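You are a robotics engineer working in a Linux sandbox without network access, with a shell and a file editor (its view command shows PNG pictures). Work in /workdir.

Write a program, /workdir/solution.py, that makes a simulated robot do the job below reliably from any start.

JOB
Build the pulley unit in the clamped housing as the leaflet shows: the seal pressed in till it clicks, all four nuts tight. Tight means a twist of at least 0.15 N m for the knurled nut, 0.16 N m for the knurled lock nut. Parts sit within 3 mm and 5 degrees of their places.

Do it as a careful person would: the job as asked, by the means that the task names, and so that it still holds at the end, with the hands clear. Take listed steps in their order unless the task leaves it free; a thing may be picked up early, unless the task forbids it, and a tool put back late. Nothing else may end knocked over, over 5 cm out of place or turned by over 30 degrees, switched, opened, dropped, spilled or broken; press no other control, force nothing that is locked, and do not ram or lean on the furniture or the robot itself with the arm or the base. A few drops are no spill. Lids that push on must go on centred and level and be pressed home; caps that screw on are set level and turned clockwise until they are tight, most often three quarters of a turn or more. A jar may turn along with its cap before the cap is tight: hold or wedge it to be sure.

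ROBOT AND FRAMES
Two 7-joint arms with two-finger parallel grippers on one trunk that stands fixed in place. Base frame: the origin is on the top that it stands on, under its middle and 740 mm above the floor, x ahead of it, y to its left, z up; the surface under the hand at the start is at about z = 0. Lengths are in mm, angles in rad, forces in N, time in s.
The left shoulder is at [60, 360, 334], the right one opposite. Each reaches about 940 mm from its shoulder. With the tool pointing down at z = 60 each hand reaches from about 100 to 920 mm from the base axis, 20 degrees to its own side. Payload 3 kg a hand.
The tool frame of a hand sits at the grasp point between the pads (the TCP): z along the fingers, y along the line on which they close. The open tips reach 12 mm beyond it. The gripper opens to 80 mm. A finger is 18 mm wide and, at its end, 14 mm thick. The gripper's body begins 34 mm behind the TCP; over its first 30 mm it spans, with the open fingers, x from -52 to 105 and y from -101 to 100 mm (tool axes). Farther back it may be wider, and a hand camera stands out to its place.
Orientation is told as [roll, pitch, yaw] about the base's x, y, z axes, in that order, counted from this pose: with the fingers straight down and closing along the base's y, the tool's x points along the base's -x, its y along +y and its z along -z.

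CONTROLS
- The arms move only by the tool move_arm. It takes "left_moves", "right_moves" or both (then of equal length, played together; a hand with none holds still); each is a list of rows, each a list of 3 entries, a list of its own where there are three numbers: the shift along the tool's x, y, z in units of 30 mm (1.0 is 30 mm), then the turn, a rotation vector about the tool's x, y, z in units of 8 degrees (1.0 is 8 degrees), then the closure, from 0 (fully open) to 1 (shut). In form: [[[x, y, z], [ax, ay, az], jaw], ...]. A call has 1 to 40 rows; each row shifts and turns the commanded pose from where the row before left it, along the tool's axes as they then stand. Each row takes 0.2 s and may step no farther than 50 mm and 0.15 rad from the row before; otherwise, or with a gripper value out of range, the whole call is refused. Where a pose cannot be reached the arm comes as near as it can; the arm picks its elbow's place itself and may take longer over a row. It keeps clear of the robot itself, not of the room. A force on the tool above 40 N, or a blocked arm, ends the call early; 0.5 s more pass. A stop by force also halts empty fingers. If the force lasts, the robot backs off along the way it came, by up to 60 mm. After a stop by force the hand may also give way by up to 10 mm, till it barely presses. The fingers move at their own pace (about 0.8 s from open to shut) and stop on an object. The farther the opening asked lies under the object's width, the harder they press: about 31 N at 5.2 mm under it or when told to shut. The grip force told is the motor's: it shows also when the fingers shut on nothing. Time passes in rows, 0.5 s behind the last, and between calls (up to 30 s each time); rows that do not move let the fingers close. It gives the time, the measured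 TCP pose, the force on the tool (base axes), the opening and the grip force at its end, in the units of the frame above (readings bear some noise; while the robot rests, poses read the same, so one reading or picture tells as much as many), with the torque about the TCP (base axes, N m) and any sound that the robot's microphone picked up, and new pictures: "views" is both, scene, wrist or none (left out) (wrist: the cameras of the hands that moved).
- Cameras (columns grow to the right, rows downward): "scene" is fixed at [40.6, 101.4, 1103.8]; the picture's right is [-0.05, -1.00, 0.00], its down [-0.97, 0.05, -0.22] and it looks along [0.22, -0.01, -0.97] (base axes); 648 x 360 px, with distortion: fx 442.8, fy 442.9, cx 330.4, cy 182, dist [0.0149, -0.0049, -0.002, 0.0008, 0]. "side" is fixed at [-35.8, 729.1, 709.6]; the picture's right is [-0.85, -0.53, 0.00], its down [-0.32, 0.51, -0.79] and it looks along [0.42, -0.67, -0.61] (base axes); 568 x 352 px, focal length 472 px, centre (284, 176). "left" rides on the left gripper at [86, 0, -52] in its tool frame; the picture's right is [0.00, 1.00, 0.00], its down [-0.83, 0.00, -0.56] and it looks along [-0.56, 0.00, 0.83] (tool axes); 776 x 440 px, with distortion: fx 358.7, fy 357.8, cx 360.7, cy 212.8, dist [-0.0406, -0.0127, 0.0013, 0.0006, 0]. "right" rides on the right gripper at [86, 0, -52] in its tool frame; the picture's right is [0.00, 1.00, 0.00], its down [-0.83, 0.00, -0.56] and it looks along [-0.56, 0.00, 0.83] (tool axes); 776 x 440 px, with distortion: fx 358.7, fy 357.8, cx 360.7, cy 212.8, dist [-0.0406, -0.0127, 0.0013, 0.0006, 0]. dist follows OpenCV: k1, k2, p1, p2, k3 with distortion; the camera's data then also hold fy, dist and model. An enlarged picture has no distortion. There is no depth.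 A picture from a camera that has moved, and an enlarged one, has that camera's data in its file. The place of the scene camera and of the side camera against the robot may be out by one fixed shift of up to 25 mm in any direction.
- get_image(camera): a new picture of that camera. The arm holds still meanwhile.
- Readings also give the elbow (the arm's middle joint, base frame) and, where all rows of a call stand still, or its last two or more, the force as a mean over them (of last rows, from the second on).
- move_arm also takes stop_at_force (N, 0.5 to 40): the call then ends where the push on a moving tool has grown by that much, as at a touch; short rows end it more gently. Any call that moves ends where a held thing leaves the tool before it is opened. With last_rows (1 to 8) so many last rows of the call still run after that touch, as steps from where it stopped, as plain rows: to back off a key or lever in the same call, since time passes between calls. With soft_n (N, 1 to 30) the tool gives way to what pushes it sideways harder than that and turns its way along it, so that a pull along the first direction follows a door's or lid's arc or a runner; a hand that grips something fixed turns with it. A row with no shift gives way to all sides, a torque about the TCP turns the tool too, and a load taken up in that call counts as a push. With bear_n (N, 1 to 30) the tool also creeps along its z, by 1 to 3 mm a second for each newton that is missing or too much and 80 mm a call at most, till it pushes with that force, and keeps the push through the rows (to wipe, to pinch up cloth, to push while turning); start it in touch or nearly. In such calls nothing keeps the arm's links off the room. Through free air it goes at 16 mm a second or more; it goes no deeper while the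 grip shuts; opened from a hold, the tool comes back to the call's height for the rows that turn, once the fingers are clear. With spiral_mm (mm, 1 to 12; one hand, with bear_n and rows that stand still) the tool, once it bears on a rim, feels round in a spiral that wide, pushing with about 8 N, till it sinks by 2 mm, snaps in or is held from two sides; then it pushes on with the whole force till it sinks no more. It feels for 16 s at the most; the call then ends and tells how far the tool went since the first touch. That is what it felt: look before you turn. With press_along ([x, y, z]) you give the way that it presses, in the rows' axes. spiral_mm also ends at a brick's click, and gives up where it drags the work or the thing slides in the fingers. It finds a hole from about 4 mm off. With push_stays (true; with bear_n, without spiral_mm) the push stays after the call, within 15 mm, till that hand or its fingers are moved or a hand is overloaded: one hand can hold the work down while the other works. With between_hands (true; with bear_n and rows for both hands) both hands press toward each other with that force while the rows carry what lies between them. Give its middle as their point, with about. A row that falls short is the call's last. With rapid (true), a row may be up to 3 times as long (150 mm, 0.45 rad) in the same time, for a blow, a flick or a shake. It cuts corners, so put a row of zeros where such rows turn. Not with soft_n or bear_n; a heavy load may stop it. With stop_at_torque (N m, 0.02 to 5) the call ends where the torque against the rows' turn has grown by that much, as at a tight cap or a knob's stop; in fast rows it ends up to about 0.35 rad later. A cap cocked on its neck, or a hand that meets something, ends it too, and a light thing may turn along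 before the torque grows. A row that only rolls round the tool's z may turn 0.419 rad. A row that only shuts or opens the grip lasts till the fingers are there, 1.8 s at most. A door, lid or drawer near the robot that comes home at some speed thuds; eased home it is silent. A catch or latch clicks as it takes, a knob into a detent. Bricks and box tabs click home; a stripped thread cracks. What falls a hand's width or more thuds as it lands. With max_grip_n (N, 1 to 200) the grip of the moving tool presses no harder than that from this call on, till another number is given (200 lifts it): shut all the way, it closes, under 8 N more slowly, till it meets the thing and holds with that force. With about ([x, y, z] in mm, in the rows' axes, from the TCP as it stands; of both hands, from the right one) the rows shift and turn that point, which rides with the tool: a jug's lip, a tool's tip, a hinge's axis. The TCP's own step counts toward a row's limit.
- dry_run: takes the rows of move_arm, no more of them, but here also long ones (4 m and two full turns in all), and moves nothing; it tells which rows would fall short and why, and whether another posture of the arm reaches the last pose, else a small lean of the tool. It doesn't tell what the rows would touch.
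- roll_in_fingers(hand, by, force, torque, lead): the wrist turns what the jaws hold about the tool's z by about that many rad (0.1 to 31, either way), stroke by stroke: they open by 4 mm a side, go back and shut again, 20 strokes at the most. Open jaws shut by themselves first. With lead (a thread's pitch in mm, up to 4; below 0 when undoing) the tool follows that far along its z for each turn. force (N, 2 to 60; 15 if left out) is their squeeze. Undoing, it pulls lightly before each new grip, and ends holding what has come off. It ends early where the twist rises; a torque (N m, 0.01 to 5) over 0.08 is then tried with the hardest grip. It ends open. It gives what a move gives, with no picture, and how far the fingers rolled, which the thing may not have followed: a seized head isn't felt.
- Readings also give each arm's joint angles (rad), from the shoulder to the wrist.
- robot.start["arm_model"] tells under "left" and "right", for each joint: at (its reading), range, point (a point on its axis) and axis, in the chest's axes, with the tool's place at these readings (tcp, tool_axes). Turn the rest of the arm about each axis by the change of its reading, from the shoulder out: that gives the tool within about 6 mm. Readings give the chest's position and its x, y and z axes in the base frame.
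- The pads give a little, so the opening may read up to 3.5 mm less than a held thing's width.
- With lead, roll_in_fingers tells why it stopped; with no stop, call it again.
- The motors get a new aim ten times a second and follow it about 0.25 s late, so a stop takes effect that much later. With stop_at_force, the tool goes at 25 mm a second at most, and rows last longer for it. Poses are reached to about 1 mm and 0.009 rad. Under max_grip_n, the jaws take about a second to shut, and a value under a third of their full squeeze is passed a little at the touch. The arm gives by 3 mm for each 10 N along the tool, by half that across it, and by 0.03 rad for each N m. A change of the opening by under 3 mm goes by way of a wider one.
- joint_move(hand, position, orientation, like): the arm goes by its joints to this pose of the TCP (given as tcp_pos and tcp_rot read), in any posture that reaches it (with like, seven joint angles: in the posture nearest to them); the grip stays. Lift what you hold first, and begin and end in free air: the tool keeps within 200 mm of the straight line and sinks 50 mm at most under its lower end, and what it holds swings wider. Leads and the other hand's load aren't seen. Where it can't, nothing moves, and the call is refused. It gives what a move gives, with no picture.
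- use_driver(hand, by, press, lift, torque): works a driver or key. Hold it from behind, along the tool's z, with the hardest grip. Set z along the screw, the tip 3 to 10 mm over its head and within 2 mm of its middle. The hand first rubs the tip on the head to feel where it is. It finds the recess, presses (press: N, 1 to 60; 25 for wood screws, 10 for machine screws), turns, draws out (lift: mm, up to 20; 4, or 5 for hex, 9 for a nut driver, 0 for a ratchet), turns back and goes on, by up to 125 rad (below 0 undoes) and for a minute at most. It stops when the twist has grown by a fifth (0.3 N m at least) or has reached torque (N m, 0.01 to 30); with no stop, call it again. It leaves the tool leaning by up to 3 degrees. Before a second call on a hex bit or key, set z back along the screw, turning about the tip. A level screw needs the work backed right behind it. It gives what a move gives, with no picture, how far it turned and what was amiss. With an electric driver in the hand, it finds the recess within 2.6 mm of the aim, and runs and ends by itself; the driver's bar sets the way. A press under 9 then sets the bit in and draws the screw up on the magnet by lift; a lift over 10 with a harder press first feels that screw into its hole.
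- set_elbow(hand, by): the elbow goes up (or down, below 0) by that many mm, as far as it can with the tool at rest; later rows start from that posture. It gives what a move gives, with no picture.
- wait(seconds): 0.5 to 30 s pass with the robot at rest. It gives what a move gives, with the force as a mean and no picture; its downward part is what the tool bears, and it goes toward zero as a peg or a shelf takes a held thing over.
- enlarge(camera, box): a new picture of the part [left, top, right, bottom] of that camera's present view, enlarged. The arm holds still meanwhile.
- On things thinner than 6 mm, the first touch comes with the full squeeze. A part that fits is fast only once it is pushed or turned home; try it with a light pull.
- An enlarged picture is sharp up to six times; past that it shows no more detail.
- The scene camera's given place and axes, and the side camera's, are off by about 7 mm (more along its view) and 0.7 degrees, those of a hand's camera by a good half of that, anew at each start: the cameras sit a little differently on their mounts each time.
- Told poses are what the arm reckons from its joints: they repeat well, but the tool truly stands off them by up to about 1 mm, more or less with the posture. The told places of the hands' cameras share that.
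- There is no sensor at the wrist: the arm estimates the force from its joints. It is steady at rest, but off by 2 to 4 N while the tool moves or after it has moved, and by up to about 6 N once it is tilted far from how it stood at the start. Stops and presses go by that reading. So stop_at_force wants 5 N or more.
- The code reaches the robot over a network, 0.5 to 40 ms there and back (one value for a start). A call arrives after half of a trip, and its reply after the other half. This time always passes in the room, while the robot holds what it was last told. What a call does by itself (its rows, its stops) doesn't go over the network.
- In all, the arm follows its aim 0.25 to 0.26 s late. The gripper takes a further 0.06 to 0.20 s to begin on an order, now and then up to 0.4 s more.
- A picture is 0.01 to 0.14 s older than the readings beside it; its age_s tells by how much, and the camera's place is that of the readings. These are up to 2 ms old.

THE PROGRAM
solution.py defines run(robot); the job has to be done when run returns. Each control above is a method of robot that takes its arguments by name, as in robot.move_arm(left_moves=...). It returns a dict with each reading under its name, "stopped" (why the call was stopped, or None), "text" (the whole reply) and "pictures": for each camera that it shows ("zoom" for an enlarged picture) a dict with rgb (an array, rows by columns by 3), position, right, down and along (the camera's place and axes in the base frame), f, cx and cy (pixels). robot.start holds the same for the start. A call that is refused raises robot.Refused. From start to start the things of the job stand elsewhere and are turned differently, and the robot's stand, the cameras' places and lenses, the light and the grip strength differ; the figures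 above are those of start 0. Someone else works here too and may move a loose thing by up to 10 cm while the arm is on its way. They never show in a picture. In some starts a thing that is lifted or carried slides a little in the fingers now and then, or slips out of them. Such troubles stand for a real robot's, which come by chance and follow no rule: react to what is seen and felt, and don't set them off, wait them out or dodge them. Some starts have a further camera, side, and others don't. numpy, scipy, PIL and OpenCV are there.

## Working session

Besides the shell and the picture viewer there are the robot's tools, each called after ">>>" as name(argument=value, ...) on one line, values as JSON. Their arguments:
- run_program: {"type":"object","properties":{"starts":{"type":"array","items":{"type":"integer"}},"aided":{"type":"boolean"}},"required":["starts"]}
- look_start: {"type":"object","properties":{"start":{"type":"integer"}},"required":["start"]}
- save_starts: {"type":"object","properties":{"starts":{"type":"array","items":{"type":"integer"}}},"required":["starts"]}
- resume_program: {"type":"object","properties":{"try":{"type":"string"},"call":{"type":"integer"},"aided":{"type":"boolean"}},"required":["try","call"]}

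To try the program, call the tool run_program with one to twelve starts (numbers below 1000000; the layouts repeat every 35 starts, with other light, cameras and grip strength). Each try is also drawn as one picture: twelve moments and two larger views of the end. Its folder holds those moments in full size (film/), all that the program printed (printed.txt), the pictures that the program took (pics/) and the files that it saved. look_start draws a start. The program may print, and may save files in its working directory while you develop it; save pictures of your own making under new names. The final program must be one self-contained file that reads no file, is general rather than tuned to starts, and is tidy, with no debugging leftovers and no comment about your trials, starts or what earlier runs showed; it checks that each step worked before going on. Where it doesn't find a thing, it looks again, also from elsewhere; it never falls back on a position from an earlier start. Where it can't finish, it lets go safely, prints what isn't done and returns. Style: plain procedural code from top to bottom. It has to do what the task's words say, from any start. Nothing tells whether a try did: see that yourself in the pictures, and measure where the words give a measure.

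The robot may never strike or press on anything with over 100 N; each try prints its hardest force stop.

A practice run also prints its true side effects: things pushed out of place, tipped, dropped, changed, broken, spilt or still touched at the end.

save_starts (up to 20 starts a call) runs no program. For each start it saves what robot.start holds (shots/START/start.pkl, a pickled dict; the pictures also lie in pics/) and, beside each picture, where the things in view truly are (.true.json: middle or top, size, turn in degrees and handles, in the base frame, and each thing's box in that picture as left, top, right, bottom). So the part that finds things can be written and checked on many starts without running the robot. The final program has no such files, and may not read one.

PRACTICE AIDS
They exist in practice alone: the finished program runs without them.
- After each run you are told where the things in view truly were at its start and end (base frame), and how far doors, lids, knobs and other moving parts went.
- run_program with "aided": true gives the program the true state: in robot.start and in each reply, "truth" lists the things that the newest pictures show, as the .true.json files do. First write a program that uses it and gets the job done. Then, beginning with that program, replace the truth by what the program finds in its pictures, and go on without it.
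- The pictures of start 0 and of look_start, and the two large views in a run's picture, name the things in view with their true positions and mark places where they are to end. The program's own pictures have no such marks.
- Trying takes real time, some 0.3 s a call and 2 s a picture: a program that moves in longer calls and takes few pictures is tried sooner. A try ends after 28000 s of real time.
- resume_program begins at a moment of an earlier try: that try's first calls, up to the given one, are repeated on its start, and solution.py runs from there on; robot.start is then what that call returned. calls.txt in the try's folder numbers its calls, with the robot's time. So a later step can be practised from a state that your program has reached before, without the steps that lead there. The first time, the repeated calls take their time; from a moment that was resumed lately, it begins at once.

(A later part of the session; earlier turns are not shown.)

```bash
cd /workdir; grep -l "max_grip_n" runs/*/solution.py | cut -d/ -f2 | cut -d_ -f1 | uniq | tr '\n' ' '; echo; for r in $(grep -l "max_grip_n" runs/0[0-3]*/solution.py | cut -d/ -f2 | awk -F_ '!s[$1]++'); do echo $r $(grep -h "max_grip_n=[0-9][,)]\|\.14 \*" runs/$r/solution.py | cut -c1-140 | head -3); done; grep -h "tilt" runs/0[0-3]*/log.txt runs/0[0-3]*/printed.txt 2>/dev/null | cut -c1-260 | head -30; grep -l "part shaft.*LYING" runs/*/log.txt
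```

```text
025 026 027 028 029 030 031 032 033 034 035 036 037 038 039 040 041 042 043 044 045 046 047 048 049 
025_start12
026_start90
027_start107 move(hand, lifted(grip, 135), pace=6, rest=4, max_grip_n=9) set_aside(hand, 110, grip[4] - .14 __pycache__ dev pics runs shots solution.py start0 tmp np.cos(grip[3] - part['yaw']))
028_start140 move(hand, lifted(grip, 135), pace=6, rest=4, max_grip_n=9) height, pitch = 119, grip[4] - .14 __pycache__ dev pics runs shots solution.py start0 tmp np.cos(grip[3] - part['yaw'])
029_start149 move(hand, lifted(grip, 135), pace=6, rest=4, max_grip_n=9) height, pitch = 119, grip[4] - .14 __pycache__ dev pics runs shots solution.py start0 tmp np.cos(grip[3] - part['yaw'])
030_start149 move(hand, lifted(grip, 135), pace=6, rest=4, max_grip_n=9) height, pitch = 119, grip[4] - .14 __pycache__ dev pics runs shots solution.py start0 tmp np.cos(grip[3] - part['yaw'])
031_start149 move(hand, lifted(grip, 135), pace=6, rest=4, max_grip_n=9) height, pitch = 119, grip[4] - .14 __pycache__ dev pics runs shots solution.py start0 tmp np.cos(grip[3] - part['yaw'])
032_start149 move(hand, lifted(grip, 135), pace=6, rest=4, max_grip_n=9) height, pitch = 119, grip[4] - .14 __pycache__ dev pics runs shots solution.py start0 tmp np.cos(grip[3] - part['yaw'])
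033_start149 move(hand, lifted(grip, 135), pace=6, rest=4, max_grip_n=9) height, pitch = 119, grip[4] - .14 __pycache__ dev pics runs shots solution.py start0 tmp np.cos(grip[3] - part['yaw'])
034_start149 move(hand, lifted(grip, 135), pace=6, rest=4, max_grip_n=9) axes = (turn(0, grip[4] - .14 __pycache__ dev pics runs shots solution.py start0 tmp np.cos(grip[3] - part['yaw'])) @ DOWN).T
035_start191 move(hand, lifted(grip, 135), pace=6, rest=4, max_grip_n=9) axes = (turn(0, grip[4] - .14 __pycache__ dev pics runs shots solution.py start0 tmp np.cos(grip[3] - part['yaw'])) @ DOWN).T
036_start199 move(hand, lifted(grip, 135), pace=6, rest=4, max_grip_n=9) axes = (turn(0, grip[4] - .14 __pycache__ dev pics runs shots solution.py start0 tmp np.cos(grip[3] - part['yaw'])) @ DOWN).T
037_start204 move(hand, lifted(grip, 135), pace=6, rest=4, max_grip_n=9) axes = (turn(0, grip[4] - .14 __pycache__ dev pics runs shots solution.py start0 tmp np.cos(grip[3] - part['yaw'])) @ DOWN).T
038_start204 move(hand, lifted(grip, 135), pace=6, rest=4, max_grip_n=9) axes = (turn(0, grip[4] - .14 __pycache__ dev pics runs shots solution.py start0 tmp np.cos(grip[3] - part['yaw'])) @ DOWN).T
039_start204 move(hand, lifted(grip, 135), pace=6, rest=4, max_grip_n=9) axes = (turn(0, grip[4] - .14 __pycache__ dev pics runs shots solution.py start0 tmp np.cos(grip[3] - part['yaw'])) @ DOWN).T
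    #1 2 move l [529.4, 379.7, 400.2, -0.0, 0.5] F[-1.5, -1.8, 0.0] w80.1/0.0 head pan, tilt: [-0.079, 1.15]
    #2 4 move r [530.0, -380.5, 400.2, -0.0, 0.5] F[-2.1, 0.6, -1.3] w80.1/0.1 head pan, tilt: [-0.079, 1.15]
    #3 6 move l [531.2, 129.9, 398.6, 0.0, 0.6] F[-0.8, -0.3, 0.9] w80.1/0.1 head pan, tilt: [-0.079, 1.15]
    #8 8 move l [344.9, 130.3, 400.4, 0.0, 0.6] F[-0.3, -0.9, 1.4] w80.1/0.1 head pan, tilt: [-0.079, 1.15]
    #13 10 move l [345.6, 380.6, 399.9, -0.01, 0.6] F[-0.6, -0.3, 1.0] w80.1/0.2 head pan, tilt: [-0.079, 1.15]
    #18 12 move l [530.4, 379.3, 399.7, 0.01, 0.6] F[-1.9, -0.4, 0.3] w80.1/0.1 head pan, tilt: [-0.079, 1.15]
    #23 15 move r [529.6, -130.1, 400.3, 0.0, 0.6] F[-1.7, -1.1, -1.1] w80.1/0.0 head pan, tilt: [-0.079, 1.15]
    #28 17 move r [344.4, -131.3, 399.9, 0.01, 0.6] F[0.0, -0.3, -1.9] w80.1/0.1 head pan, tilt: [-0.079, 1.15]
    #33 19 move r [343.7, -379.7, 400.2, -0.0, 0.6] F[-2.2, 0.9, -1.8] w80.1/0.2 head pan, tilt: [-0.079, 1.15]
    #38 21 move r [530.5, -380.4, 399.8, -0.0, 0.6] F[-1.5, 0.0, -1.4] w80.1/0.0 head pan, tilt: [-0.079, 1.15]
    #43 28 move r [469.7, -472.3, 330.6, 1.57, -0.0] F[1.2, 1.8, -0.3] w80.1/0.0 head pan, tilt: [-0.079, 1.15]
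    #44 32 move l [351.1, -72.1, 261.4, -0.98, 0.6] F[-0.2, -1.8, 1.5] w80.1/0.1 head pan, tilt: [-0.079, 1.15]
    #46 36 move l [317.1, -22.8, 185.3, 0.22, -0.0] F[0.0, -1.7, 0.0] w80.1/0.0 head pan, tilt: [-0.079, 1.15]
    #48 40 move l [317.6, -22.5, 184.9, -1.38, 0.0] F[0.0, -0.2, 1.1] w80.1/0.0 head pan, tilt: [-0.079, 1.15]
    #50 44 move l [317.8, -22.7, 185.3, -2.88, 0.0] F[-0.4, -0.3, 0.7] w80.1/0.1 head pan, tilt: [-0.079, 1.15]
    #52 47 move l [317.9, -22.8, 185.0, -4.18, 0.0] F[-0.9, -1.0, 0.1] w80.1/0.2 head pan, tilt: [-0.079, 1.15]
    #54 54 move l [471.0, 425.1, 327.6, -1.58, -0.0] F[-0.3, -1.0, 0.2] w80.1/0.1 head pan, tilt: [-0.079, 1.15]
    #55 58 move r [351.4, 22.5, 259.7, 0.92, 0.6] F[-1.4, -0.4, -1.5] w80.1/0.0 head pan, tilt: [-0.079, 1.15]
    #57 62 move r [315.2, -25.6, 185.7, -0.28, -0.0] F[1.0, 1.4, 0.4] w80.1/0.0 head pan, tilt: [-0.079, 1.15]
    #59 66 move r [315.4, -25.6, 184.4, 1.32, 0.0] F[1.3, 0.3, -0.2] w80.1/0.0 head pan, tilt: [-0.079, 1.15]
    #61 69 move r [314.6, -25.7, 184.5, 2.82, 0.0] F[0.3, 1.9, -1.7] w80.1/0.0 head pan, tilt: [-0.079, 1.15]
    #63 73 move r [314.3, -25.6, 184.6, 4.12, 0.0] F[0.5, -0.1, -0.5] w80.1/0.1 head pan, tilt: [-0.079, 1.15]
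    #65 94 move r [470.8, -475.1, 332.3, 1.58, -0.0] F[0.3, 1.5, -0.6] w80.1/0.1 head pan, tilt: [-0.079, 1.15]
    #66 98 move l [322.3, 128.7, 208.1, -0.72, -0.0] F[0.8, -0.9, 0.7] w80.1/0.1 head pan, tilt: [-0.079, 1.15]
    #68 99 move l [321.0, 129.2, 165.7, -0.72, 0.0] F[0.9, -0.7, -0.5] w40.9/0.1 head pan, tilt: [-0.079, 1.15]
    #69 101 move l [321.0, 129.3, 139.9, -0.72, 0.01] F[0.8, -1.7, 0.3] w40.9/0.1 head pan, tilt: [-0.079, 1.15]
    #70 102 move l [321.2, 129.2, 117.7, -0.72, 0.0] F[0.2, -2.2, 0.9] w40.9/0.1 head pan, tilt: [-0.079, 1.15]
    #71 104 move l [321.1, 129.2, 117.7, -0.72, -0.01] F[-0.3, -1.4, 0.7] w24.6/32.6 head pan, tilt: [-0.079, 1.15]
    #72 105 move l [320.5, 129.8, 140.1, -0.72, 0.0] F[0.1, -0.1, -6.0] w24.6/33.0 head pan, tilt: [-0.079, 1.15]
    #73 108 move l [315.7, -25.4, 247.6, -1.09, -0.01] F[-0.4, -0.6, -6.1] w24.6/33.1 head pan, tilt: [-0.079, 1.15]
runs/027_start117/log.txt
runs/027_start123/log.txt
runs/027_start138/log.txt
runs/043_start231/log.txt
runs/044_start231/log.txt
runs/047_start248/log.txt
runs/048_start248/log.txt
```

```bash
cd /workdir; for r in 025_start12 026_start90; do echo == $r; grep -n "max_grip_n" runs/$r/solution.py | cut -c1-200; grep -v "^    #\|^part\|^cal\|^fixt\|^grasp\|^locate" runs/$r/log.txt | cut -c1-250 | head -24; done; echo == 117; grep -v "pic$" runs/027_start117/log.txt | grep -A24 "part shaft.*LYING" | grep -v "^part [^s]" | cut -c1-170 | head -40; grep "part shaft" runs/027_start117/log.txt
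```

```text
== 025_start12
897:        play(h,[row(h)]*6,max_grip_n=n);log('EXP',n,tru('shaft',None,('left',)))
898:    play(h,[row(h)]*3,max_grip_n=200)
EXP [77.0, 222.0] left 0.6     .......    
EXP [77.0, 222.0] left 0.75     ..eee..    
EXP [77.0, 222.0] left 0.87     .ee##e.    
EXP [77.0, 222.0] right -0.3     ...........
EXP [77.0, 222.0] right 0     ...........
EXP [77.0, 222.0] right 0.4     ...........
EXP [77.0, 222.0] right 0.8     .........ii
EXP [183.0, -409.0] left -0.3 ...........    
EXP [183.0, -409.0] left 0 ...........    
EXP [183.0, -409.0] left 0.4 ...........    
EXP [183.0, -409.0] left 0.8 ...........    
EXP [183.0, -409.0] right 0.6     .......    
EXP [183.0, -409.0] right 0.75     ..eee..    
EXP [183.0, -409.0] right 0.87     .e##ie.    
EXP [182.0, 293.0] left 0.6     .......    
EXP [182.0, 293.0] left 0.75     ..eee..    
EXP [182.0, 293.0] left 0.87     .e###e.    
EXP [182.0, 293.0] right -0.3     ...........
EXP [182.0, 293.0] right 0     ...........
EXP [182.0, 293.0] right 0.4     ...........
EXP [182.0, 293.0] right 0.8     +..........
EXP {'name': 'shaft', 'centre': [413.0, 287.0, 14.0], 'size': [32.0, 32.0, 146.0], 'yaw': -36.0, 'tilt': 92, 'foot_top_z': [-10.0, 39.0]}
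EXP 0.5 {'name': 'shaft', 'centre': [407.0, 280.0, 47.0], 'size': [32.0, 32.0, 146.0], 'yaw': 10.0, 'tilt': 58, 'foot_top_z': [-10.0, 103.0]}
EXP 1 {'name': 'shaft', 'centre': [388.0, 253.0, 76.0], 'size': [32.0, 32.0, 146.0], 'yaw': 18.0, 'tilt': 45, 'foot_top_z': [9.0, 143.0]}
== 026_start90
897:        play(h,[row(h)]*6,max_grip_n=n);log('EXP',n,tru('shaft',None,('left',)))
898:    play(h,[row(h)]*3,max_grip_n=200)
EXP start yaw -153.0
EXP free 0.06 15 True 0.99 0.16
EXP free 0.06 5 False 1.51 0.01
EXP free 0.1 15 True 0.43 0.0
EXP free 0.1 5 True 1.01 0.01
EXP free 0.15 15 True 0.18 0.17
EXP free 0.15 5 True 0.87 0.13
EXP 1.5 4 {} - turned 1.51 T 0.0 F [-1.4, -3.0, -0.6] g 22.7 yaw -161.0
EXP 1.5 4 {} - turned 1.5 T -0.03 F [-3.2, -4.4, 2.3] g 21.7 yaw -162.0
EXP 1.5 4 {} - turned 1.5 T -0.09 F [-2.4, -4.7, -0.8] g 22.1 yaw -162.0
EXP -1.5 6 {} - turned -1.5 T -0.09 F [0.0, -2.9, 0.1] g 22.1 yaw -161.0
EXP 1.2 24 {'stop_at_torque': 0.08} STOP turned 0.01 T -0.04 F [-1.6, -0.4, 0.3] g 21.6 yaw -160.0
EXP 1.2 24 {'stop_at_torque': 0.08} STOP turned 0.01 T 0.11 F [-1.3, 1.1, 0.0] g 22.5 yaw -160.0
EXP 1.2 24 {'stop_at_torque': 0.12} STOP turned 0.03 T 0.09 F [-0.6, -0.4, 0.1] g 22.6 yaw -160.0
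EXP 1.2 24 {'stop_at_torque': 0.12} STOP turned 0.03 T 0.15 F [-0.9, -0.2, -0.2] g 22.0 yaw -160.0
EXP 1.2 24 {'stop_at_torque': 0.16} STOP turned 0.05 T -0.03 F [-1.4, 0.8, -0.2] g 22.0 yaw -161.0
EXP 1.2 24 {'stop_at_torque': 0.16} STOP turned 0.03 T 0.1 F [-1.1, 0.3, 0.2] g 21.5 yaw -161.0
EXP 1.2 24 {'stop_at_torque': 0.2} STOP turned 0.04 T 0.08 F [-1.9, 0.2, 1.2] g 22.0 yaw -161.0
EXP 1.2 24 {'stop_at_torque': 0.2} STOP turned 0.04 T 0.09 F [-2.4, 1.4, -1.3] g 22.1 yaw -161.0
EXP 1.2 24 {'stop_at_torque': 0.25} STOP turned 0.06 T 0.19 F [-1.1, 0.5, 0.7] g 21.5 yaw -161.0
EXP 1.2 24 {'stop_at_torque': 0.25} STOP turned 0.07 T 0.17 F [-0.8, 0.4, -0.4] g 21.9 yaw -161.0
EXP 1.2 24 {'stop_at_torque': 0.3} - turned 1.2 T 0.11 F [-1.4, -2.2, 2.0] g 21.8 yaw -162.0
EXP 1.2 24 {'stop_at_torque': 0.4} - turned 1.2 T 0.11 F [-1.6, -3.1, 0.2] g 21.9 yaw -163.0
EXP 1.5 4 {} - turned 1.5 T 0.07 F [-0.4, -1.6, 0.6] g 22.2 yaw -163.0
== 117
part shaft [409.0, 289.0, 0.0] 0.98 0.54 LYING
    #65 103 move r [470.8, -424.5, 328.4, 1.58, -0.01] F[-0.2, 2.9, -2.5] w79.9/0.1
grasp shaft left [434.72, 327.14, 15.0, 0.98, 0.0] -5.64 [20.51] 4 0
    #66 107 move l [450.3, 280.8, 149.5, -0.2, 0.6] F[-2.3, 0.9, 0.4] w79.9/0.1
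locate shaft 0.42 [416.77, 280.21, 0.0, 98.08] 0.29 [7.77, -8.79, 0.0]
grasp shaft left [442.36, 318.44, 15.0, 0.98, 0.0] -2.73 [14.26] 4 0
    #68 111 move l [442.0, 318.6, 105.0, 0.99, 0.0] F[-0.2, -0.6, 0.6] w79.9/0.0
    #69 114 move l [442.5, 318.3, 36.0, 0.99, 0.0] F[0.0, 0.6, 0.8] w49.0/0.1
    #70 116 move l [442.7, 318.1, 14.8, 0.98, 0.0] F[-0.5, 1.5, 2.1] w49.0/0.1
    #71 117 move l [442.3, 318.6, 14.8, 0.97, 0.0] F[-0.3, 2.6, 2.2] w24.7/29.0
    #72 123 move l [442.4, 318.4, 150.9, 0.98, -0.0] F[-0.1, 1.3, -5.7] w24.7/8.8
    #73 124 move l [442.2, 318.3, 150.5, 0.98, -0.0] F[-0.2, 1.4, -5.4] w24.7/29.0
    #74 128 move l [420.1, 199.5, 139.9, -0.42, -0.14] F[0.3, 1.9, -5.3] w24.7/28.7
    #75 130 move l [420.8, 199.0, 121.8, -0.42, -0.14] F[0.1, -0.2, -4.2] w24.7/28.3 stopped in row 8 (left hand): the force on the tool changed by as much as was asked; 
    #76 132 move l [420.8, 199.0, 121.8, -0.42, -0.14] F[-0.1, -0.2, 0.3] w32.6/0.1
    #77 133 move l [411.2, 204.9, 199.4, -0.41, -0.14] F[0.0, 0.4, -0.9] w32.6/0.0
    #78 136 move l [529.5, 379.7, 400.4, -0.0, 0.5] F[-0.6, 0.1, 0.7] w79.7/0.1
    #79 140 move r [529.7, -379.6, 400.2, 0.0, 0.5] F[0.3, -0.2, -1.6] w79.9/0.1
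    #80 142 move l [550.0, 69.7, 399.2, 0.0, 0.6] F[-1.1, 1.8, -0.6] w79.7/0.2
    #85 144 move l [365.2, 70.7, 399.8, -0.0, 0.6] F[0.0, 1.1, -0.1] w79.7/0.1
    #90 147 move l [364.3, 319.7, 400.6, 0.0, 0.6] F[-1.5, -0.3, 0.3] w79.7/0.0
    #95 149 move l [550.3, 319.2, 399.9, 0.0, 0.6] F[-1.9, -0.2, -0.1] w79.7/0.0
    #100 152 move r [550.6, -70.0, 399.8, 0.0, 0.6] F[0.4, -0.1, -1.2] w79.9/0.1
    #105 154 move r [365.2, -70.1, 399.8, -0.01, 0.6] F[0.6, 0.6, 0.0] w79.9/0.0
    #110 156 move r [365.7, -320.2, 400.3, 0.0, 0.6] F[-0.7, 0.9, -1.9] w79.9/0.0
part shaft [409.0, 289.0, 0.0] 0.98 0.54 LYING
part shaft [414.75, 199.75, 0.0] 0 0.55 
```

```bash
cd /workdir; ls dev/src; grep -n "14 \* np.cos" dev/src/*.py; wc -l solution.py; sed -n '/def stand_up/,/^def [a-z_]*(.*$/p' dev/src/50_grasp.py
```

```text
10_head.py
20_motion.py
30_vision.py
40_survey.py
50_grasp.py
60_build.py
dev/src/50_grasp.py:189:        swing(hand, [lifted(grip, 135)], 9, grip[4] - .14 * np.cos(grip[3] - part['yaw']), -119 * UP)
1053 solution.py
def stand_up(hand, part):
    """Sets a lying part upright: a ring by tipping it, the shaft and the cover by letting them swing.

    A part that is too hemmed in for the grip that this needs is just moved into the open.
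    """
    ahead, rig['width'][hand] = bearing_from(hand, part['at']), 80
    travel(hand, raised(hand, np.r_[part['at'] + turn(ahead) @ [42, 0, 150], ahead, .6], 0))
    plan = locate(hand, part) and plan_grasp([part])
    if not (plan and travel(plan[0], approach(plan[2])[0]) and grasp(*plan)):
        return
    (hand, _, grip), lying, middles = plan, part['lying'] and part['kind'], []
    if lying == 'shaft' and np.linalg.norm(grip[:2] - part['at'][:2]) > 40:
        swing(hand, [lifted(grip, 135)], 9, grip[4] - .14 * np.cos(grip[3] - part['yaw']), -119 * UP)
    elif lying == 'cover':
        way = route(hand, lifted(grip, 240), np.array([420, 330 * SIDE[hand], 260, 0, 1.25]))
        swing(hand, way, 3, -.32, [52, 0, -13])
    else:
        move(hand, approach(grip)[1], pace=10)
        if lying == 'shaft':
            rig['load'][hand]['overhang'] = 60
        elif lying and not by_faces(part, grip):
            middles = [SIZE[lying][0] / 2]
    set_aside(hand, middles)


def fetch(kind):
```

```bash
cd /workdir; sed -i 's/9, grip\[4\] - .14 \* np.cos(grip\[3\] - part\['"'"'yaw'"'"'\]), -119 \* UP)/9, grip[4], -122 * UP)/' dev/src/50_grasp.py; grep -n "swing(hand, \[lifted" dev/src/50_grasp.py; sed -n '/^def swing/,/^def set_aside/p' dev/src/50_grasp.py; sed -n '/^def set_aside/,/^def stand_up/p' dev/src/50_grasp.py
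```

```text
189:        swing(hand, [lifted(grip, 135)], 9, grip[4], -122 * UP)
def swing(hand, goals, grip_force, pitch, underside):
    """Carries a part so lightly gripped that it swings down; from then on it is upright at the given pitch."""
    move(hand, *goals, pace=6, twist=.06, rest=4, max_grip_n=grip_force)
    play(hand, [row(hand)] * 3, max_grip_n=200)
    axes = (turn(0, pitch) @ DOWN).T
    rig['load'][hand].update(at=axes @ underside, axes=axes)


def stand_up(hand, part):
    """Sets a lying part upright: a ring by tipping it, the shaft and the cover by letting them swing.

    A part that is too hemmed in for the grip that this needs is just moved into the open.
    """
    ahead, rig['width'][hand] = bearing_from(hand, part['at']), 80
    travel(hand, raised(hand, np.r_[part['at'] + turn(ahead) @ [42, 0, 150], ahead, .6], 0))
    plan = locate(hand, part) and plan_grasp([part])
    if not (plan and travel(plan[0], approach(plan[2])[0]) and grasp(*plan)):
        return
    (hand, _, grip), lying, middles = plan, part['lying'] and part['kind'], []
    if lying == 'shaft' and np.linalg.norm(grip[:2] - part['at'][:2]) > 40:
        swing(hand, [lifted(grip, 135)], 9, grip[4], -122 * UP)
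    elif lying == 'cover':
        way = route(hand, lifted(grip, 240), np.array([420, 330 * SIDE[hand], 260, 0, 1.25]))
        swing(hand, way, 3, -.32, [52, 0, -13])
    else:
        move(hand, approach(grip)[1], pace=10)
        if lying == 'shaft':
            rig['load'][hand]['overhang'] = 60
        elif lying and not by_faces(part, grip):
            middles = [SIZE[lying][0] / 2]
    set_aside(hand, middles)


def fetch(kind):
    """Picks up a part of a kind, looking over the table again where that fails; gives the hand that holds it."""
    for _ in range(8):
        plan = plan_grasp([part for part in world['parts'] if part['kind'] == kind])
        if plan and not plan[1]['lying'] and pick(*plan):
            return plan[0]
        if plan and plan[1]['lying']:
            stand_up(*plan[:2])
        find_parts(overview())
    raise Trouble(f'the {kind} cannot be found or picked up')


def note_slide(hand):
    """Looks how far the held part has slid down between the fingers, and how far the cover has turned there."""
    load, (at, R) = rig['load'][hand], pose(hand)
    model, base = MODEL[load['kind']], at + R @ load['at']
    pics = [shoot(hand, model[:, :3] + base, 45)]
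    score, seen = search_levels(pics, model, base, range(-12, 3))
    if score > .3 and seen[2] < base[2] - 2.5:
        load['at'] += R.T @ ((seen - base) * UP)
    if load['kind'] == 'cover':
        score, _, yaw = search(pics, model, seen, 2, .4, np.radians(np.arange(-10, 10, .5)))
        log('cover yaw', score, np.degrees(yaw))
        if score > .3:
            load['axes'] = R.T @ turn(yaw)
def set_aside(hand, middles=()):
    """Sets down the part that a hand still holds, and tips it a quarter turn for each given height of its middle."""
    if holds(hand):
        spot, end = empty_spot(hand, TIPPING if middles else ())
        travel(hand, lifted(end, 30))
        move(hand, lifted(end, -9), pace=3, stop_at_force=8)
        for middle in middles:
            grip = np.r_[spot[:2], max(middle, 18), end[3], TIPPING[0]]
            end = np.r_[spot + turn(end[3]) @ [grip[2] - middle, 0, 20], end[3], TIPPING[1]]
            set_jaws(hand, rig['load'][hand]['width'] + 8)
            move(hand, lifted(stance(hand), 4), grip, pace=3, twist=.08)
            set_jaws(hand, 0)
            move(hand, lifted(grip, 25), lifted(end, 25), pace=8, twist=.08)
            move(hand, lifted(end, -4), pace=3, stop_at_force=8)
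        let_go(hand)
        move(hand, *approach(end)[1::-1], pace=20)
    let_go(hand)


def swing(hand, goals, grip_force, pitch, underside):
    """Carries a part so lightly gripped that it swings down; from then on it is upright at the given pitch."""
    move(hand, *goals, pace=6, twist=.06, rest=4, max_grip_n=grip_force)
    play(hand, [row(hand)] * 3, max_grip_n=200)
    axes = (turn(0, pitch) @ DOWN).T
    rig['load'][hand].update(at=axes @ underside, axes=axes)


def stand_up(hand, part):
```

```bash
cd /workdir; sed -i 's/9, grip\[4\], -122 \* UP)/9, grip[4], -119 * UP)/' dev/src/50_grasp.py; python dev/final.py </dev/null; cp solution.py dev/final_v9.py; rm -rf dev/src_v9; cp -r dev/src dev/src_v9; diff dev/final_v8.py solution.py
```

```text
lines 1053 longest 120
unused top {'run'}
move UNDEFINED {'pace', 'twist', 'rest'}
match unused {'score'}
789c789
<         swing(hand, [lifted(grip, 135)], 9, grip[4] - .14 * np.cos(grip[3] - part['yaw']), -119 * UP)
---
>         swing(hand, [lifted(grip, 135)], 9, grip[4], -119 * UP)
```

```bash
cd /workdir; sed -n 1,420p solution.py
```

```text
"""Builds the pulley unit in the clamped housing, step by step as the leaflet shows.

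Lengths are in mm, angles in rad. A stance is a hand's [x, y, z, yaw, pitch].
A model is an array of edge points of a thing, each with its tangent.
"""
import itertools
import re

import cv2
import numpy as np
from scipy.optimize import least_squares
from scipy.spatial.transform import Rotation

HANDS = ('left', 'right')
SIDE = {'left': 1, 'right': -1}
SHOULDER = {hand: np.array([60., 360 * SIDE[hand], 334]) for hand in HANDS}
YAW_RANGE = {'left': (-3.5, 1.9), 'right': (-1.9, 3.5)}     # counted from the line shoulder-hand
DOWN = np.diag([-1., 1, -1])
UP = np.array([0, 0, 1.])
FLAT = np.array([1., 1, 0])

# For each kind: the diameter where it is gripped, its height, and the TCP's height over its underside.
SIZE = {'shaft': (25, 146, 118), 'bearing': (52, 15, 17), 'spacer': (33, 16, 18), 'cover': (52, 24, 27),
        'nut': (20, 12, 15), 'seal': (42, 10, 15), 'sleeve': (31, 36, 36), 'pulley': (58, 20, 15),
        'lock nut': (32, 14, 15), 'holder': (72, 16, 0)}
# A radius on its top face, and the colour there: the logarithms of red/green, blue/green and green/100.
LOOKS = {'shaft': (4, .03, -.03, .3), 'bearing': (19.8, .84, -.15, -.65), 'spacer': (15, .22, -.6, .15),
         'cover': (24.2, -.25, .33, -.45), 'nut': (6.6, .28, -.8, .1), 'seal': (18.7, .7, -.47, -.43),
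         'sleeve': (14.3, .08, -.1, -.8), 'pulley': (21, .03, -.03, .6), 'lock nut': (12.2, .1, -.07, -1.1),
         'holder': (25, .03, -.03, -.3)}
COUNT = {**dict.fromkeys(SIZE, 1), 'bearing': 2, 'nut': 3}
EAR = 22                # the width of the cover's ears
TIPPING = (-.5, .85)    # the pitches between which a hand tips a part over on the table
STUD_ANGLES = np.radians([0, 120, -120])
STUDS = np.array([[50 * np.cos(a), 50 * np.sin(a), 0] for a in STUD_ANGLES])

# The hand as balls in the tool's frame (x, y, z, radius): a finger from its pad outward, and the rest.
FINGER = np.array([[-4, 7, 7, 7], [4, 7, 7, 7], [0, 7, -5, 9], [0, 17, -24, 11]])
BODY = np.array([[0, y, z, 20] for y in range(-84, 85, 24) for z in (-53, -72, -90)]
                + [[-40, y, z, 15] for y in (-6, 6) for z in (-54, -70)]
                + [[0, 0, z, 46] for z in range(-260, -130, 30)]
                + [[93, 0, -65, 21], [45, 0, -87, 9], [65, 0, -79, 9], [0, -68, -127, 23], [0, 88, -115, 14]], float)
# The housing with all on it but the pulley, as upright rounded blocks: x, y, half sides, radius, height.
BLOCKS = np.array([[0, 0, 70, 95, 0, 25], [0, 0, 12, 97, 0, 49], [0, 0, 0, 0, 58, 35], [0, 0, 0, 0, 36, 95],
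                   [0, 0, 0, 0, 27, 110], [0, 0, 0, 0, 16, 135], [0, 0, 0, 0, 8, 158]]
                  + [[x, y, 0, 0, 11, 110] for x, y, _ in STUDS])

rig = {}        # the robot, its last readings and what is known of its hands
world = {}      # what has been seen on the table


class Trouble(Exception):
    """A step cannot be done."""


# ---------------------------------------------------------------- geometry and models

def unit(v):
    return v / np.linalg.norm(v, axis=-1, keepdims=True)


def turn(yaw, pitch=0.):
    angles = np.stack(np.broadcast_arrays(pitch, yaw), -1)
    return Rotation.from_euler('yz', angles.reshape(-1, 2)).as_matrix().reshape(*angles.shape[:-1], 3, 3)


def nearest(angle, to, period=2 * np.pi):
    return angle + period * np.round((to - angle) / period)


def circle(r, z, x=0, y=0):
    a = np.linspace(0, 2 * np.pi, int(np.clip(r * 4, 12, 90)), endpoint=False)
    return np.c_[x + r * np.cos(a), y + r * np.sin(a), np.full(len(a), z), -np.sin(a), np.cos(a), 0 * a]


def rings(z, *radii):
    return np.vstack([circle(r, z) for r in radii])


def line(a, b, n):
    a, b = np.array(a, float), np.array(b, float)
    return np.c_[np.linspace(a, b, 2 * n + 1)[1::2], np.tile(unit(b - a), (n, 1))]


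def polygon(corners, n):
    return np.vstack([line(a, b, n) for a, b in zip(corners, corners[1:] + corners[:1])])


def placed(model, at, R=np.eye(3)):
    return np.c_[model[:, :3] @ R.T + at, model[:, 3:] @ R.T]


def on_side(kind):
    """A round part that lies along x, seen from above: some lines along it, and its steps. A cover lies on its back."""
    if kind == 'cover':
        return np.vstack([rings(24, 24.6, 16.5), placed(FLANGE, 18.5 * UP)])
    width, height, _ = SIZE[kind]
    sections = SHAFT_SECTIONS if kind == 'shaft' else [(-height / 2, height / 2, width / 2)]
    z = width / 2
    return np.vstack([line([a, r * lane, z], [b, r * lane, z], int((b - a) / 10) + 2)
                      for a, b, r in sections for lane in (-.9, -.45, .45, .9)]
                     + [line([x, -.7 * r, z], [x, .7 * r, z], 5) for *ends, r in sections for x in ends])


SHAFT_SECTIONS = [(-62, -49, 16), (-49, 50, 12.5), (50, 73, 7)]
FLANGE = np.vstack([circle(36, 0)] + [circle(r, 0, x, y) for x, y, _ in STUDS for r in (10.4, 4.6)])
HOUSING = np.vstack(
    [rings(88, 36, 28), circle(58, 34.8), polygon([[70, 95, 22], [-70, 95, 22], [-70, -95, 22], [70, -95, 22]], 20)]
    + [circle(r, z, x, y) for x, y, _ in STUDS for r, z in ((2, 109), (7, 88))]
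    + [circle(6, 24.2, x, y) for x in (-55, 55) for y in (-80, 80)]
    + [polygon([[7.6 * np.cos(a), y + 7.6 * np.sin(a), 47.7] for a in np.arange(6) * np.pi / 3], 3)
       for y in (-68, 68)])
LEAFLET = polygon([[0, 211, 0], [0, -211, 0], [145, -211, 258], [145, 211, 258]], 8)
MODEL = {'shaft': np.vstack([circle(6.5, 146), circle(12.5, 122.5)[::2], circle(16, 24)[::3]]),
         'bearing': rings(15, 25, 22.8, 16.8, 13.8), 'spacer': rings(16, 16, 13.8), 'nut': rings(12, 9.2, 4.1),
         'seal': rings(10, 20.3, 17.1), 'sleeve': rings(36, 15.1, 13.6), 'pulley': rings(20, 28.2, 13.75),
         'lock nut': rings(14, 15.2, 9.2), 'holder': rings(16, 35.3, 13.9),
         'cover': np.vstack([rings(24, 26, 22.5), circle(16.7, 14.5), placed(FLANGE, 12 * UP)])}


# ---------------------------------------------------------------- moving

def act(control, **arguments):
    """Calls a control, keeps its readings and listens for the seal's latch."""
    reply = getattr(rig['robot'], control)(**arguments)
    rig['read'].update(reply)
    for sound in re.findall('snap|pop', ' '.join(re.findall('heard:.*', reply['text']))):
        world['latched'] = sound == 'snap'
    if 'out of reach' in reply['text']:
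        reply['stopped'] = reply['stopped'] or 'out of reach'
    return reply


def other(hand):
    return HANDS[hand == 'left']


def pose(hand):
    """The TCP's measured place and axes."""
    read = rig['read']
    return np.array(read[hand + '_tcp_pos']), Rotation.from_euler('xyz', read[hand + '_tcp_rot']).as_matrix() @ DOWN


def bearing_from(hand, at):
    """The direction from a hand's shoulder to a place."""
    return np.arctan2(at[1] - SHOULDER[hand][1], at[0] - SHOULDER[hand][0])


def stance(hand):
    """The hand's measured stance, its yaw counted as far round as the wrist is wound."""
    at, (_, pitch, yaw) = pose(hand)[0], rig['read'][hand + '_tcp_rot']
    return np.r_[at, nearest(yaw, bearing_from(hand, at) + SIDE[hand] * rig['read'][hand + '_joint angles'][6]), pitch]


def tool_axes(s):
    return turn(s[..., 3], s[..., 4]) @ DOWN


def lifted(s, by):
    return s + [0, 0, by, 0, 0]


def moved_out(s, by):
    """The stance shifted away from the nearer shoulder."""
    return s + np.r_[by * unit(s[:2] - SHOULDER[HANDS[int(s[1] < 0)]][:2]), 0, 0, 0]


def backed(s, by):
    return s - np.r_[by * tool_axes(s)[:, 2], 0, 0]


def between(stances, pace, twist):
    """Small steps along straight lines through the stances."""
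    steps = []
    for a, b in zip(stances, stances[1:]):
        n = np.ceil(max(np.linalg.norm(b[:3] - a[:3]) / pace, np.linalg.norm(b[3:] - a[3:]) / twist, 1))
        steps += list(np.linspace(a, b, int(n) + 1)[1:])
    return np.array(steps)


def row(hand, roll=0., width=None):
    """A row that stays in place, but may roll the hand clockwise or set its opening."""
    if width is not None:
        rig['width'][hand] = min(width, 80)
    return [[0, 0, 0], [0, 0, float(roll / np.radians(8))], float(1 - rig['width'][hand] / 80)]


def rows_through(hand, goals, pace, twist):
    """Rows from the measured pose through some stances; any sideways lean is taken out little by little."""
    (at, R), lean, rows = pose(hand), rig['read'][hand + '_tcp_rot'][0], []
    for s in between([stance(hand), *goals], pace, twist):
        lean -= np.clip(lean, -.02, .02)
        Q = Rotation.from_euler('xyz', [lean, s[4], s[3]]).as_matrix() @ DOWN
        rows.append([(R.T @ (s[:3] - at) / 30).tolist(),
                     (Rotation.from_matrix(R.T @ Q).as_rotvec() / np.radians(8)).tolist(), row(hand)[2]])
        at, R = s[:3], Q
    return rows


def play(hand, rows, **options):
    for i in range(0, len(rows), 40):
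        reply = act('move_arm', **{hand + '_moves': rows[i:i + 40]}, **options)
        if reply['stopped']:
            break
    return reply


def move(hand, *goals, pace=40, twist=.13, rest=1, **options):
    return play(hand, rows_through(hand, goals, pace, twist) + [row(hand)] * rest, **options)


def withdraw(hand, height=195, pace=25):
    """Takes the hand straight up to a height, going on where it is stopped on the way."""
    for _ in range(3):
        if not move(hand, lifted(stance(hand), max(height - stance(hand)[2], 0)), pace=pace)['stopped']:
            break


def set_jaws(hand, width):
    """Opens or shuts the fingers; gives the opening that they reach."""
    return play(hand, [row(hand, width=width), row(hand)])[hand + '_width']


def reachable(hand, goals):
    rows = rows_through(hand, goals, 150, .8)
    return len(rows) <= 40 and 'short' not in rig['robot'].dry_run(**{hand + '_moves': rows})['text']


def downward(hand):
    return (pose(hand)[1].T @ -UP).tolist()


# ---------------------------------------------------------------- keeping clear

def discs(part):
    """The room that a part takes up, as upright cylinders: x, y, radius, height."""
    width, height, _ = SIZE[part['kind']]
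    shape = np.array({'cover': [[0, 0, 36, 24]] + [[x, y, 11, 12] for x, y, _ in STUDS], 'shaft': [[0, 0, 16, 146]]
                      }.get(part['kind'], [[0, 0, width / 2, height]]), float)
    return np.c_[shape[:, :2] @ turn(part['yaw'])[:2, :2].T, shape[:, 2:]] + np.insert(part['at'], 2, 0)


def gap(points, parts):
    """The distance from points to the nearest of some parts, the housing and the leaflet."""
    pulley = [] if world['left']['pulley'] else [[0, 0, 0, 0, 29, 139]]
    blocks = np.array([*np.array([*BLOCKS, *pulley]) + np.r_[world['housing'], 0, 0, 0]]
                      + [[*disc[:2], 0, 0, *disc[2:]] for part in parts for disc in discs(part)])
    aside = np.linalg.norm(np.maximum(abs(points[..., None, :2] - blocks[:, :2]) - blocks[:, 2:4], 0), axis=-1)
    aside, above = aside - blocks[:, 4], points[..., None, 2] - blocks[:, 5]
    low = np.where((aside > 0) & (above > 0), np.hypot(aside, above), np.maximum(aside, above)).min(-1)
    x, y, z = np.moveaxis((points - world['leaflet'][0]) @ turn(world['leaflet'][1]), -1, 0)
    return np.minimum(low, np.max([abs(y) - 212, .49 * z - .87 * x, z - 267], 0))


def arm_shape(hand, stances):
    """The wrist joint's place, and whether the arm is at ease: not folded up, stretched, leaning back or crowded."""
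    along = tool_axes(stances)[..., 2]
    flange = stances[..., :3] - 207 * along - SHOULDER[hand]
    outward = flange * FLAT
    wrist = flange - 88 * unit(outward - along * (outward * along).sum(-1, keepdims=True))
    span = np.linalg.norm(wrist, axis=-1)
    rise = np.arcsin(wrist[..., 2] / span) + np.arccos(np.clip((span ** 2 - 47600) / (653 * span), -1, 1))
    apart = np.linalg.norm((stances[..., :3] - 100 * along - SHOULDER[other(hand)]) * FLAT, axis=-1)
    return wrist + SHOULDER[hand], (span > 208) & (span < 700) & (327 * np.cos(rise) > -110) & (apart > 225)


def clearance(hand, stances, width=None, skip=None):
    """The least room that the hand and its wrist have in each stance; given a width, also the fingers and load."""
    balls, load = [*BODY], rig['load'][hand]
    if width:
        balls += [(ball + [0, width / 2, 0, 0]) * [1, side, 1, 1] for ball in FINGER for side in (-1, 1)]
    if width and load:
        rim = circle(61 if load['kind'] == 'cover' else SIZE[load['kind']][0] / 2 + load['overhang'], 0)[::6]
        balls += [[*point, 1] for point in [load['at'], *placed(rim, load['at'], load['axes'])[:, :3]]]
    balls, parts = np.array(balls), [part for part in world['parts'] if part is not skip]
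    centres = stances[:, None, :3] + balls[:, :3] @ np.swapaxes(tool_axes(stances), 1, 2)
    return np.min([(gap(centres, parts) - balls[:, 3]).min(1), gap(arm_shape(hand, stances)[0], parts) - 60,
                   (centres[:, :len(BODY), 2] - BODY[:, 3]).min(1)], 0)


def raised(hand, s, height):
    """The stance brought up to a height, and out from the shoulders as far as the arm needs."""
    s = np.r_[s[:2], max(s[2], height), s[3:]]
    return next((moved_out(s, by) for by in range(0, 260, 10) if arm_shape(hand, moved_out(s, by))[1]), s)


def route(hand, here, goal):
    """The lowest clear way between two stances: up, round the shoulder, and down."""
    ways = []
    for height in (70, 150, 210, 270, 330):
        a, b = raised(hand, here, height), raised(hand, goal, height)
        arc, hub = np.linspace(a, b, int(np.linalg.norm(b[:2] - a[:2]) / 120) + 2), SHOULDER[hand][:2]
        radii = np.linspace(np.linalg.norm(a[:2] - hub), np.linalg.norm(b[:2] - hub), len(arc))
        arc[:, :2] = hub + unit(arc[:, :2] - hub) * radii[:, None]
        way = [raised(hand, s, 0) for s in arc] + [goal]
        steps = between([here, here, *way], 12, .12)
        room, count = clearance(hand, steps, rig['read'][hand + '_width'] + 1), np.arange(len(steps))
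        wanted = np.minimum(np.minimum(room[0] + 2 * count, room[-1] + 2 * count[::-1]) - 3, 18)
        ways.append((min((room - wanted).min(), 0), -height, way))
    return max(ways, key=lambda option: option[:2])[2]


def travel(hand, goal):
    """Takes the hand through free air to a stance; tells whether it is there."""
    for _ in range(3):
        reply = move(hand, *route(hand, stance(hand), goal), rest=2)
        if 'out of reach' not in reply['text']:
            break
    return not reply['stopped'] and np.linalg.norm(pose(hand)[0] - goal[:3]) < 15


def park(hand):
    """Takes a hand out of the way, to its own side; tells whether it is there."""
    y = SIDE[hand] * np.clip(450 + SIDE[hand] * world['housing'][1], 380, 520)
    goal = np.array([470, y, 330, -1.57 * SIDE[hand], 0])
    for _ in range(2):
        if np.linalg.norm(pose(hand)[0] - goal[:3]) > 20:
            travel(hand, goal)
    return np.linalg.norm(pose(hand)[0] - goal[:3]) < 100


def make_room(hand):
    if not park(other(hand)):
        raise Trouble(f'the {other(hand)} hand cannot be taken out of the way')


def wrist_yaws(hand, place, yaws, margin=0):
    """Those of the yaws, give or take whole turns, that the wrist can take at a place; the easiest first."""
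    ahead, (low, high) = bearing_from(hand, place), YAW_RANGE[hand]
    yaws = np.add.outer(yaws, 2 * np.pi * np.arange(-1, 2)).ravel() - ahead
    return [ahead + yaw for yaw in sorted(yaws, key=abs) if low + margin <= yaw <= high - margin]


# ---------------------------------------------------------------- seeing

def camera_axes(raw):
    return np.array([raw['right'], raw['down'], raw['along']], float).T


def project(pic, points, fix=None):
    """Pixel places of points; fix is the shift (mm) and turn (0.01 rad) of the camera on its mount."""
    fix = rig['fix'][pic['hand']] if fix is None else fix
    q = ((points - pic['at']) @ pic['axes'] - fix[:3]) @ Rotation.from_rotvec(fix[3:] / 100).as_matrix().T
    return q[..., :2] / np.maximum(q[..., 2:], 1) * pic['f'] + pic['centre'] - .5


def enlarged(hand, box):
    raw = act('enlarge', camera=hand, box=[int(round(v)) for v in box])['pictures']['zoom']
    return {'hand': hand, 'at': np.array(raw['position'], float), 'axes': camera_axes(raw), 'f': raw['f'],
            'centre': np.array([raw['cx'], raw['cy']]), 'rgb': raw['rgb'],
            'soft': cv2.GaussianBlur(np.sqrt(raw['rgb'].astype(np.float32) + 4) * 16, (0, 0), .8)}


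def shoot(hand, points, margin=8):
    """A picture from the hand's camera, enlarged on some points."""
    mount, (at, R) = rig['mount'][hand], pose(hand)
    uv = project({**mount, 'at': at + R @ mount['at'], 'axes': R @ mount['axes']}, points)
    size, low, high = mount['size'], uv.min(0) - margin, uv.max(0) + margin
    half = size / 2 * np.clip(((high - low) / size).max(), 1 / 6, 1)
    middle = np.clip((low + high) / 2, half, size - half)
    return enlarged(hand, np.r_[middle - half, middle + half])


def shoot_all(hand):
    """The hand camera's whole view, as four enlarged pictures that overlap."""
    size = np.tile(rig['mount'][hand]['size'], 2)
    return [enlarged(hand, size * [x, y, x + .53, y + .53]) for y in (0, .47) for x in (0, .47)]


def edge_field(pic, corner, size, step, signed):
    """The edges of a level plane seen from above, as complex numbers: toward the light, or twice their direction."""
    cells = np.float32([[0, 0, 0], [0, size[1], 0], [size[0], 0, 0], [*size, 0]])
    warp = cv2.getPerspectiveTransform(np.float32(project(pic, corner + cells * step)), cells[:, [1, 0]].copy())
    image = cv2.warpPerspective(pic['soft'], warp, (int(size[1]), int(size[0])), borderValue=(np.nan,) * 3)
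    image = cv2.GaussianBlur(image, (5, 5), .8) / 8
    slopes = [cv2.Sobel(layer, -1, 0, 1) + 1j * cv2.Sobel(layer, -1, 1, 0) for layer in cv2.split(image)]
    edges = sum(slope / 3 if signed else slope * slope for slope in slopes)
    shown = np.isfinite(edges)
    edges = np.where(shown, edges, 0)
    return edges / (abs(edges) + 4), shown


def match(pics, model, centre, reach, step, yaws=(0,), signed=False):
    """How well a model's edges are seen, for each yaw and each place of a grid round centre; and the grid's corner."""
    n, k = (np.ones(2) * reach / step).astype(int), int(np.linalg.norm(model[:, :2], axis=1).max() / step) + 2
    scores, corner = np.zeros((len(yaws), *(2 * n + 1)), np.float32), centre - np.r_[n, 0] * step
    for z in np.unique(model[:, 2]):
        fields, shown = zip(*(edge_field(pic, corner + [-k * step, -k * step, z], 2 * (n + k) + 1, step, signed)
                              for pic in pics))
        field = sum(fields) / np.maximum(np.float32(sum(shown)), 1)
        for score, yaw in zip(scores, yaws):
            edges, kernel = placed(model[model[:, 2] == z], 0, turn(yaw)), np.zeros((2 * k + 1, 2 * k + 1), complex)
            normals = unit(edges[:, 3:5]) @ [1j, -1]
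            np.add.at(kernel, tuple((edges[:, :2] / step + k).round().astype(int).T), normals ** (1 if signed else 2))
            for half in (np.real, np.imag):
                score += cv2.matchTemplate(np.float32(half(field)), np.float32(half(kernel)), cv2.TM_CCORR)
    return scores / len(model), corner


def search(pics, model, centre, reach, step, yaws=(0,), signed=False):
    """The best match: its score, place and yaw."""
    scores, corner = match(pics, model, centre, reach, step, yaws, signed)
    turned, i, j = np.unravel_index(scores.argmax(), scores.shape)
    return float(scores.max()), corner + np.array([i, j, 0]) * step, yaws[turned]


def search_levels(pics, model, place, heights, reach=1.5):
    """The best match at some heights over a place: its score and place."""
    score, at, _ = max((search(pics, model, place + z * UP, reach, .25) for z in heights), key=lambda found: found[0])
    return score, at


def colour_likeness(pics, part):
    """How well the colour at a part's place suits its kind, from 0 to 1."""
    kind, likeness = part['kind'], [0]
    face = on_side(kind) * [.6, .6, 1, 1, 1, 1] if part['lying'] else circle(LOOKS[kind][0], SIZE[kind][1])
    for pic in pics:
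        u, v = project(pic, placed(face, part['at'], turn(part['yaw']))[:, :3]).round().astype(int).T
        if min(u.min(), v.min()) >= 0 and u.max() < pic['rgb'].shape[1] and v.max() < pic['rgb'].shape[0]:
            r, g, b = np.median(pic['rgb'][v, u], 0) + 1.
```

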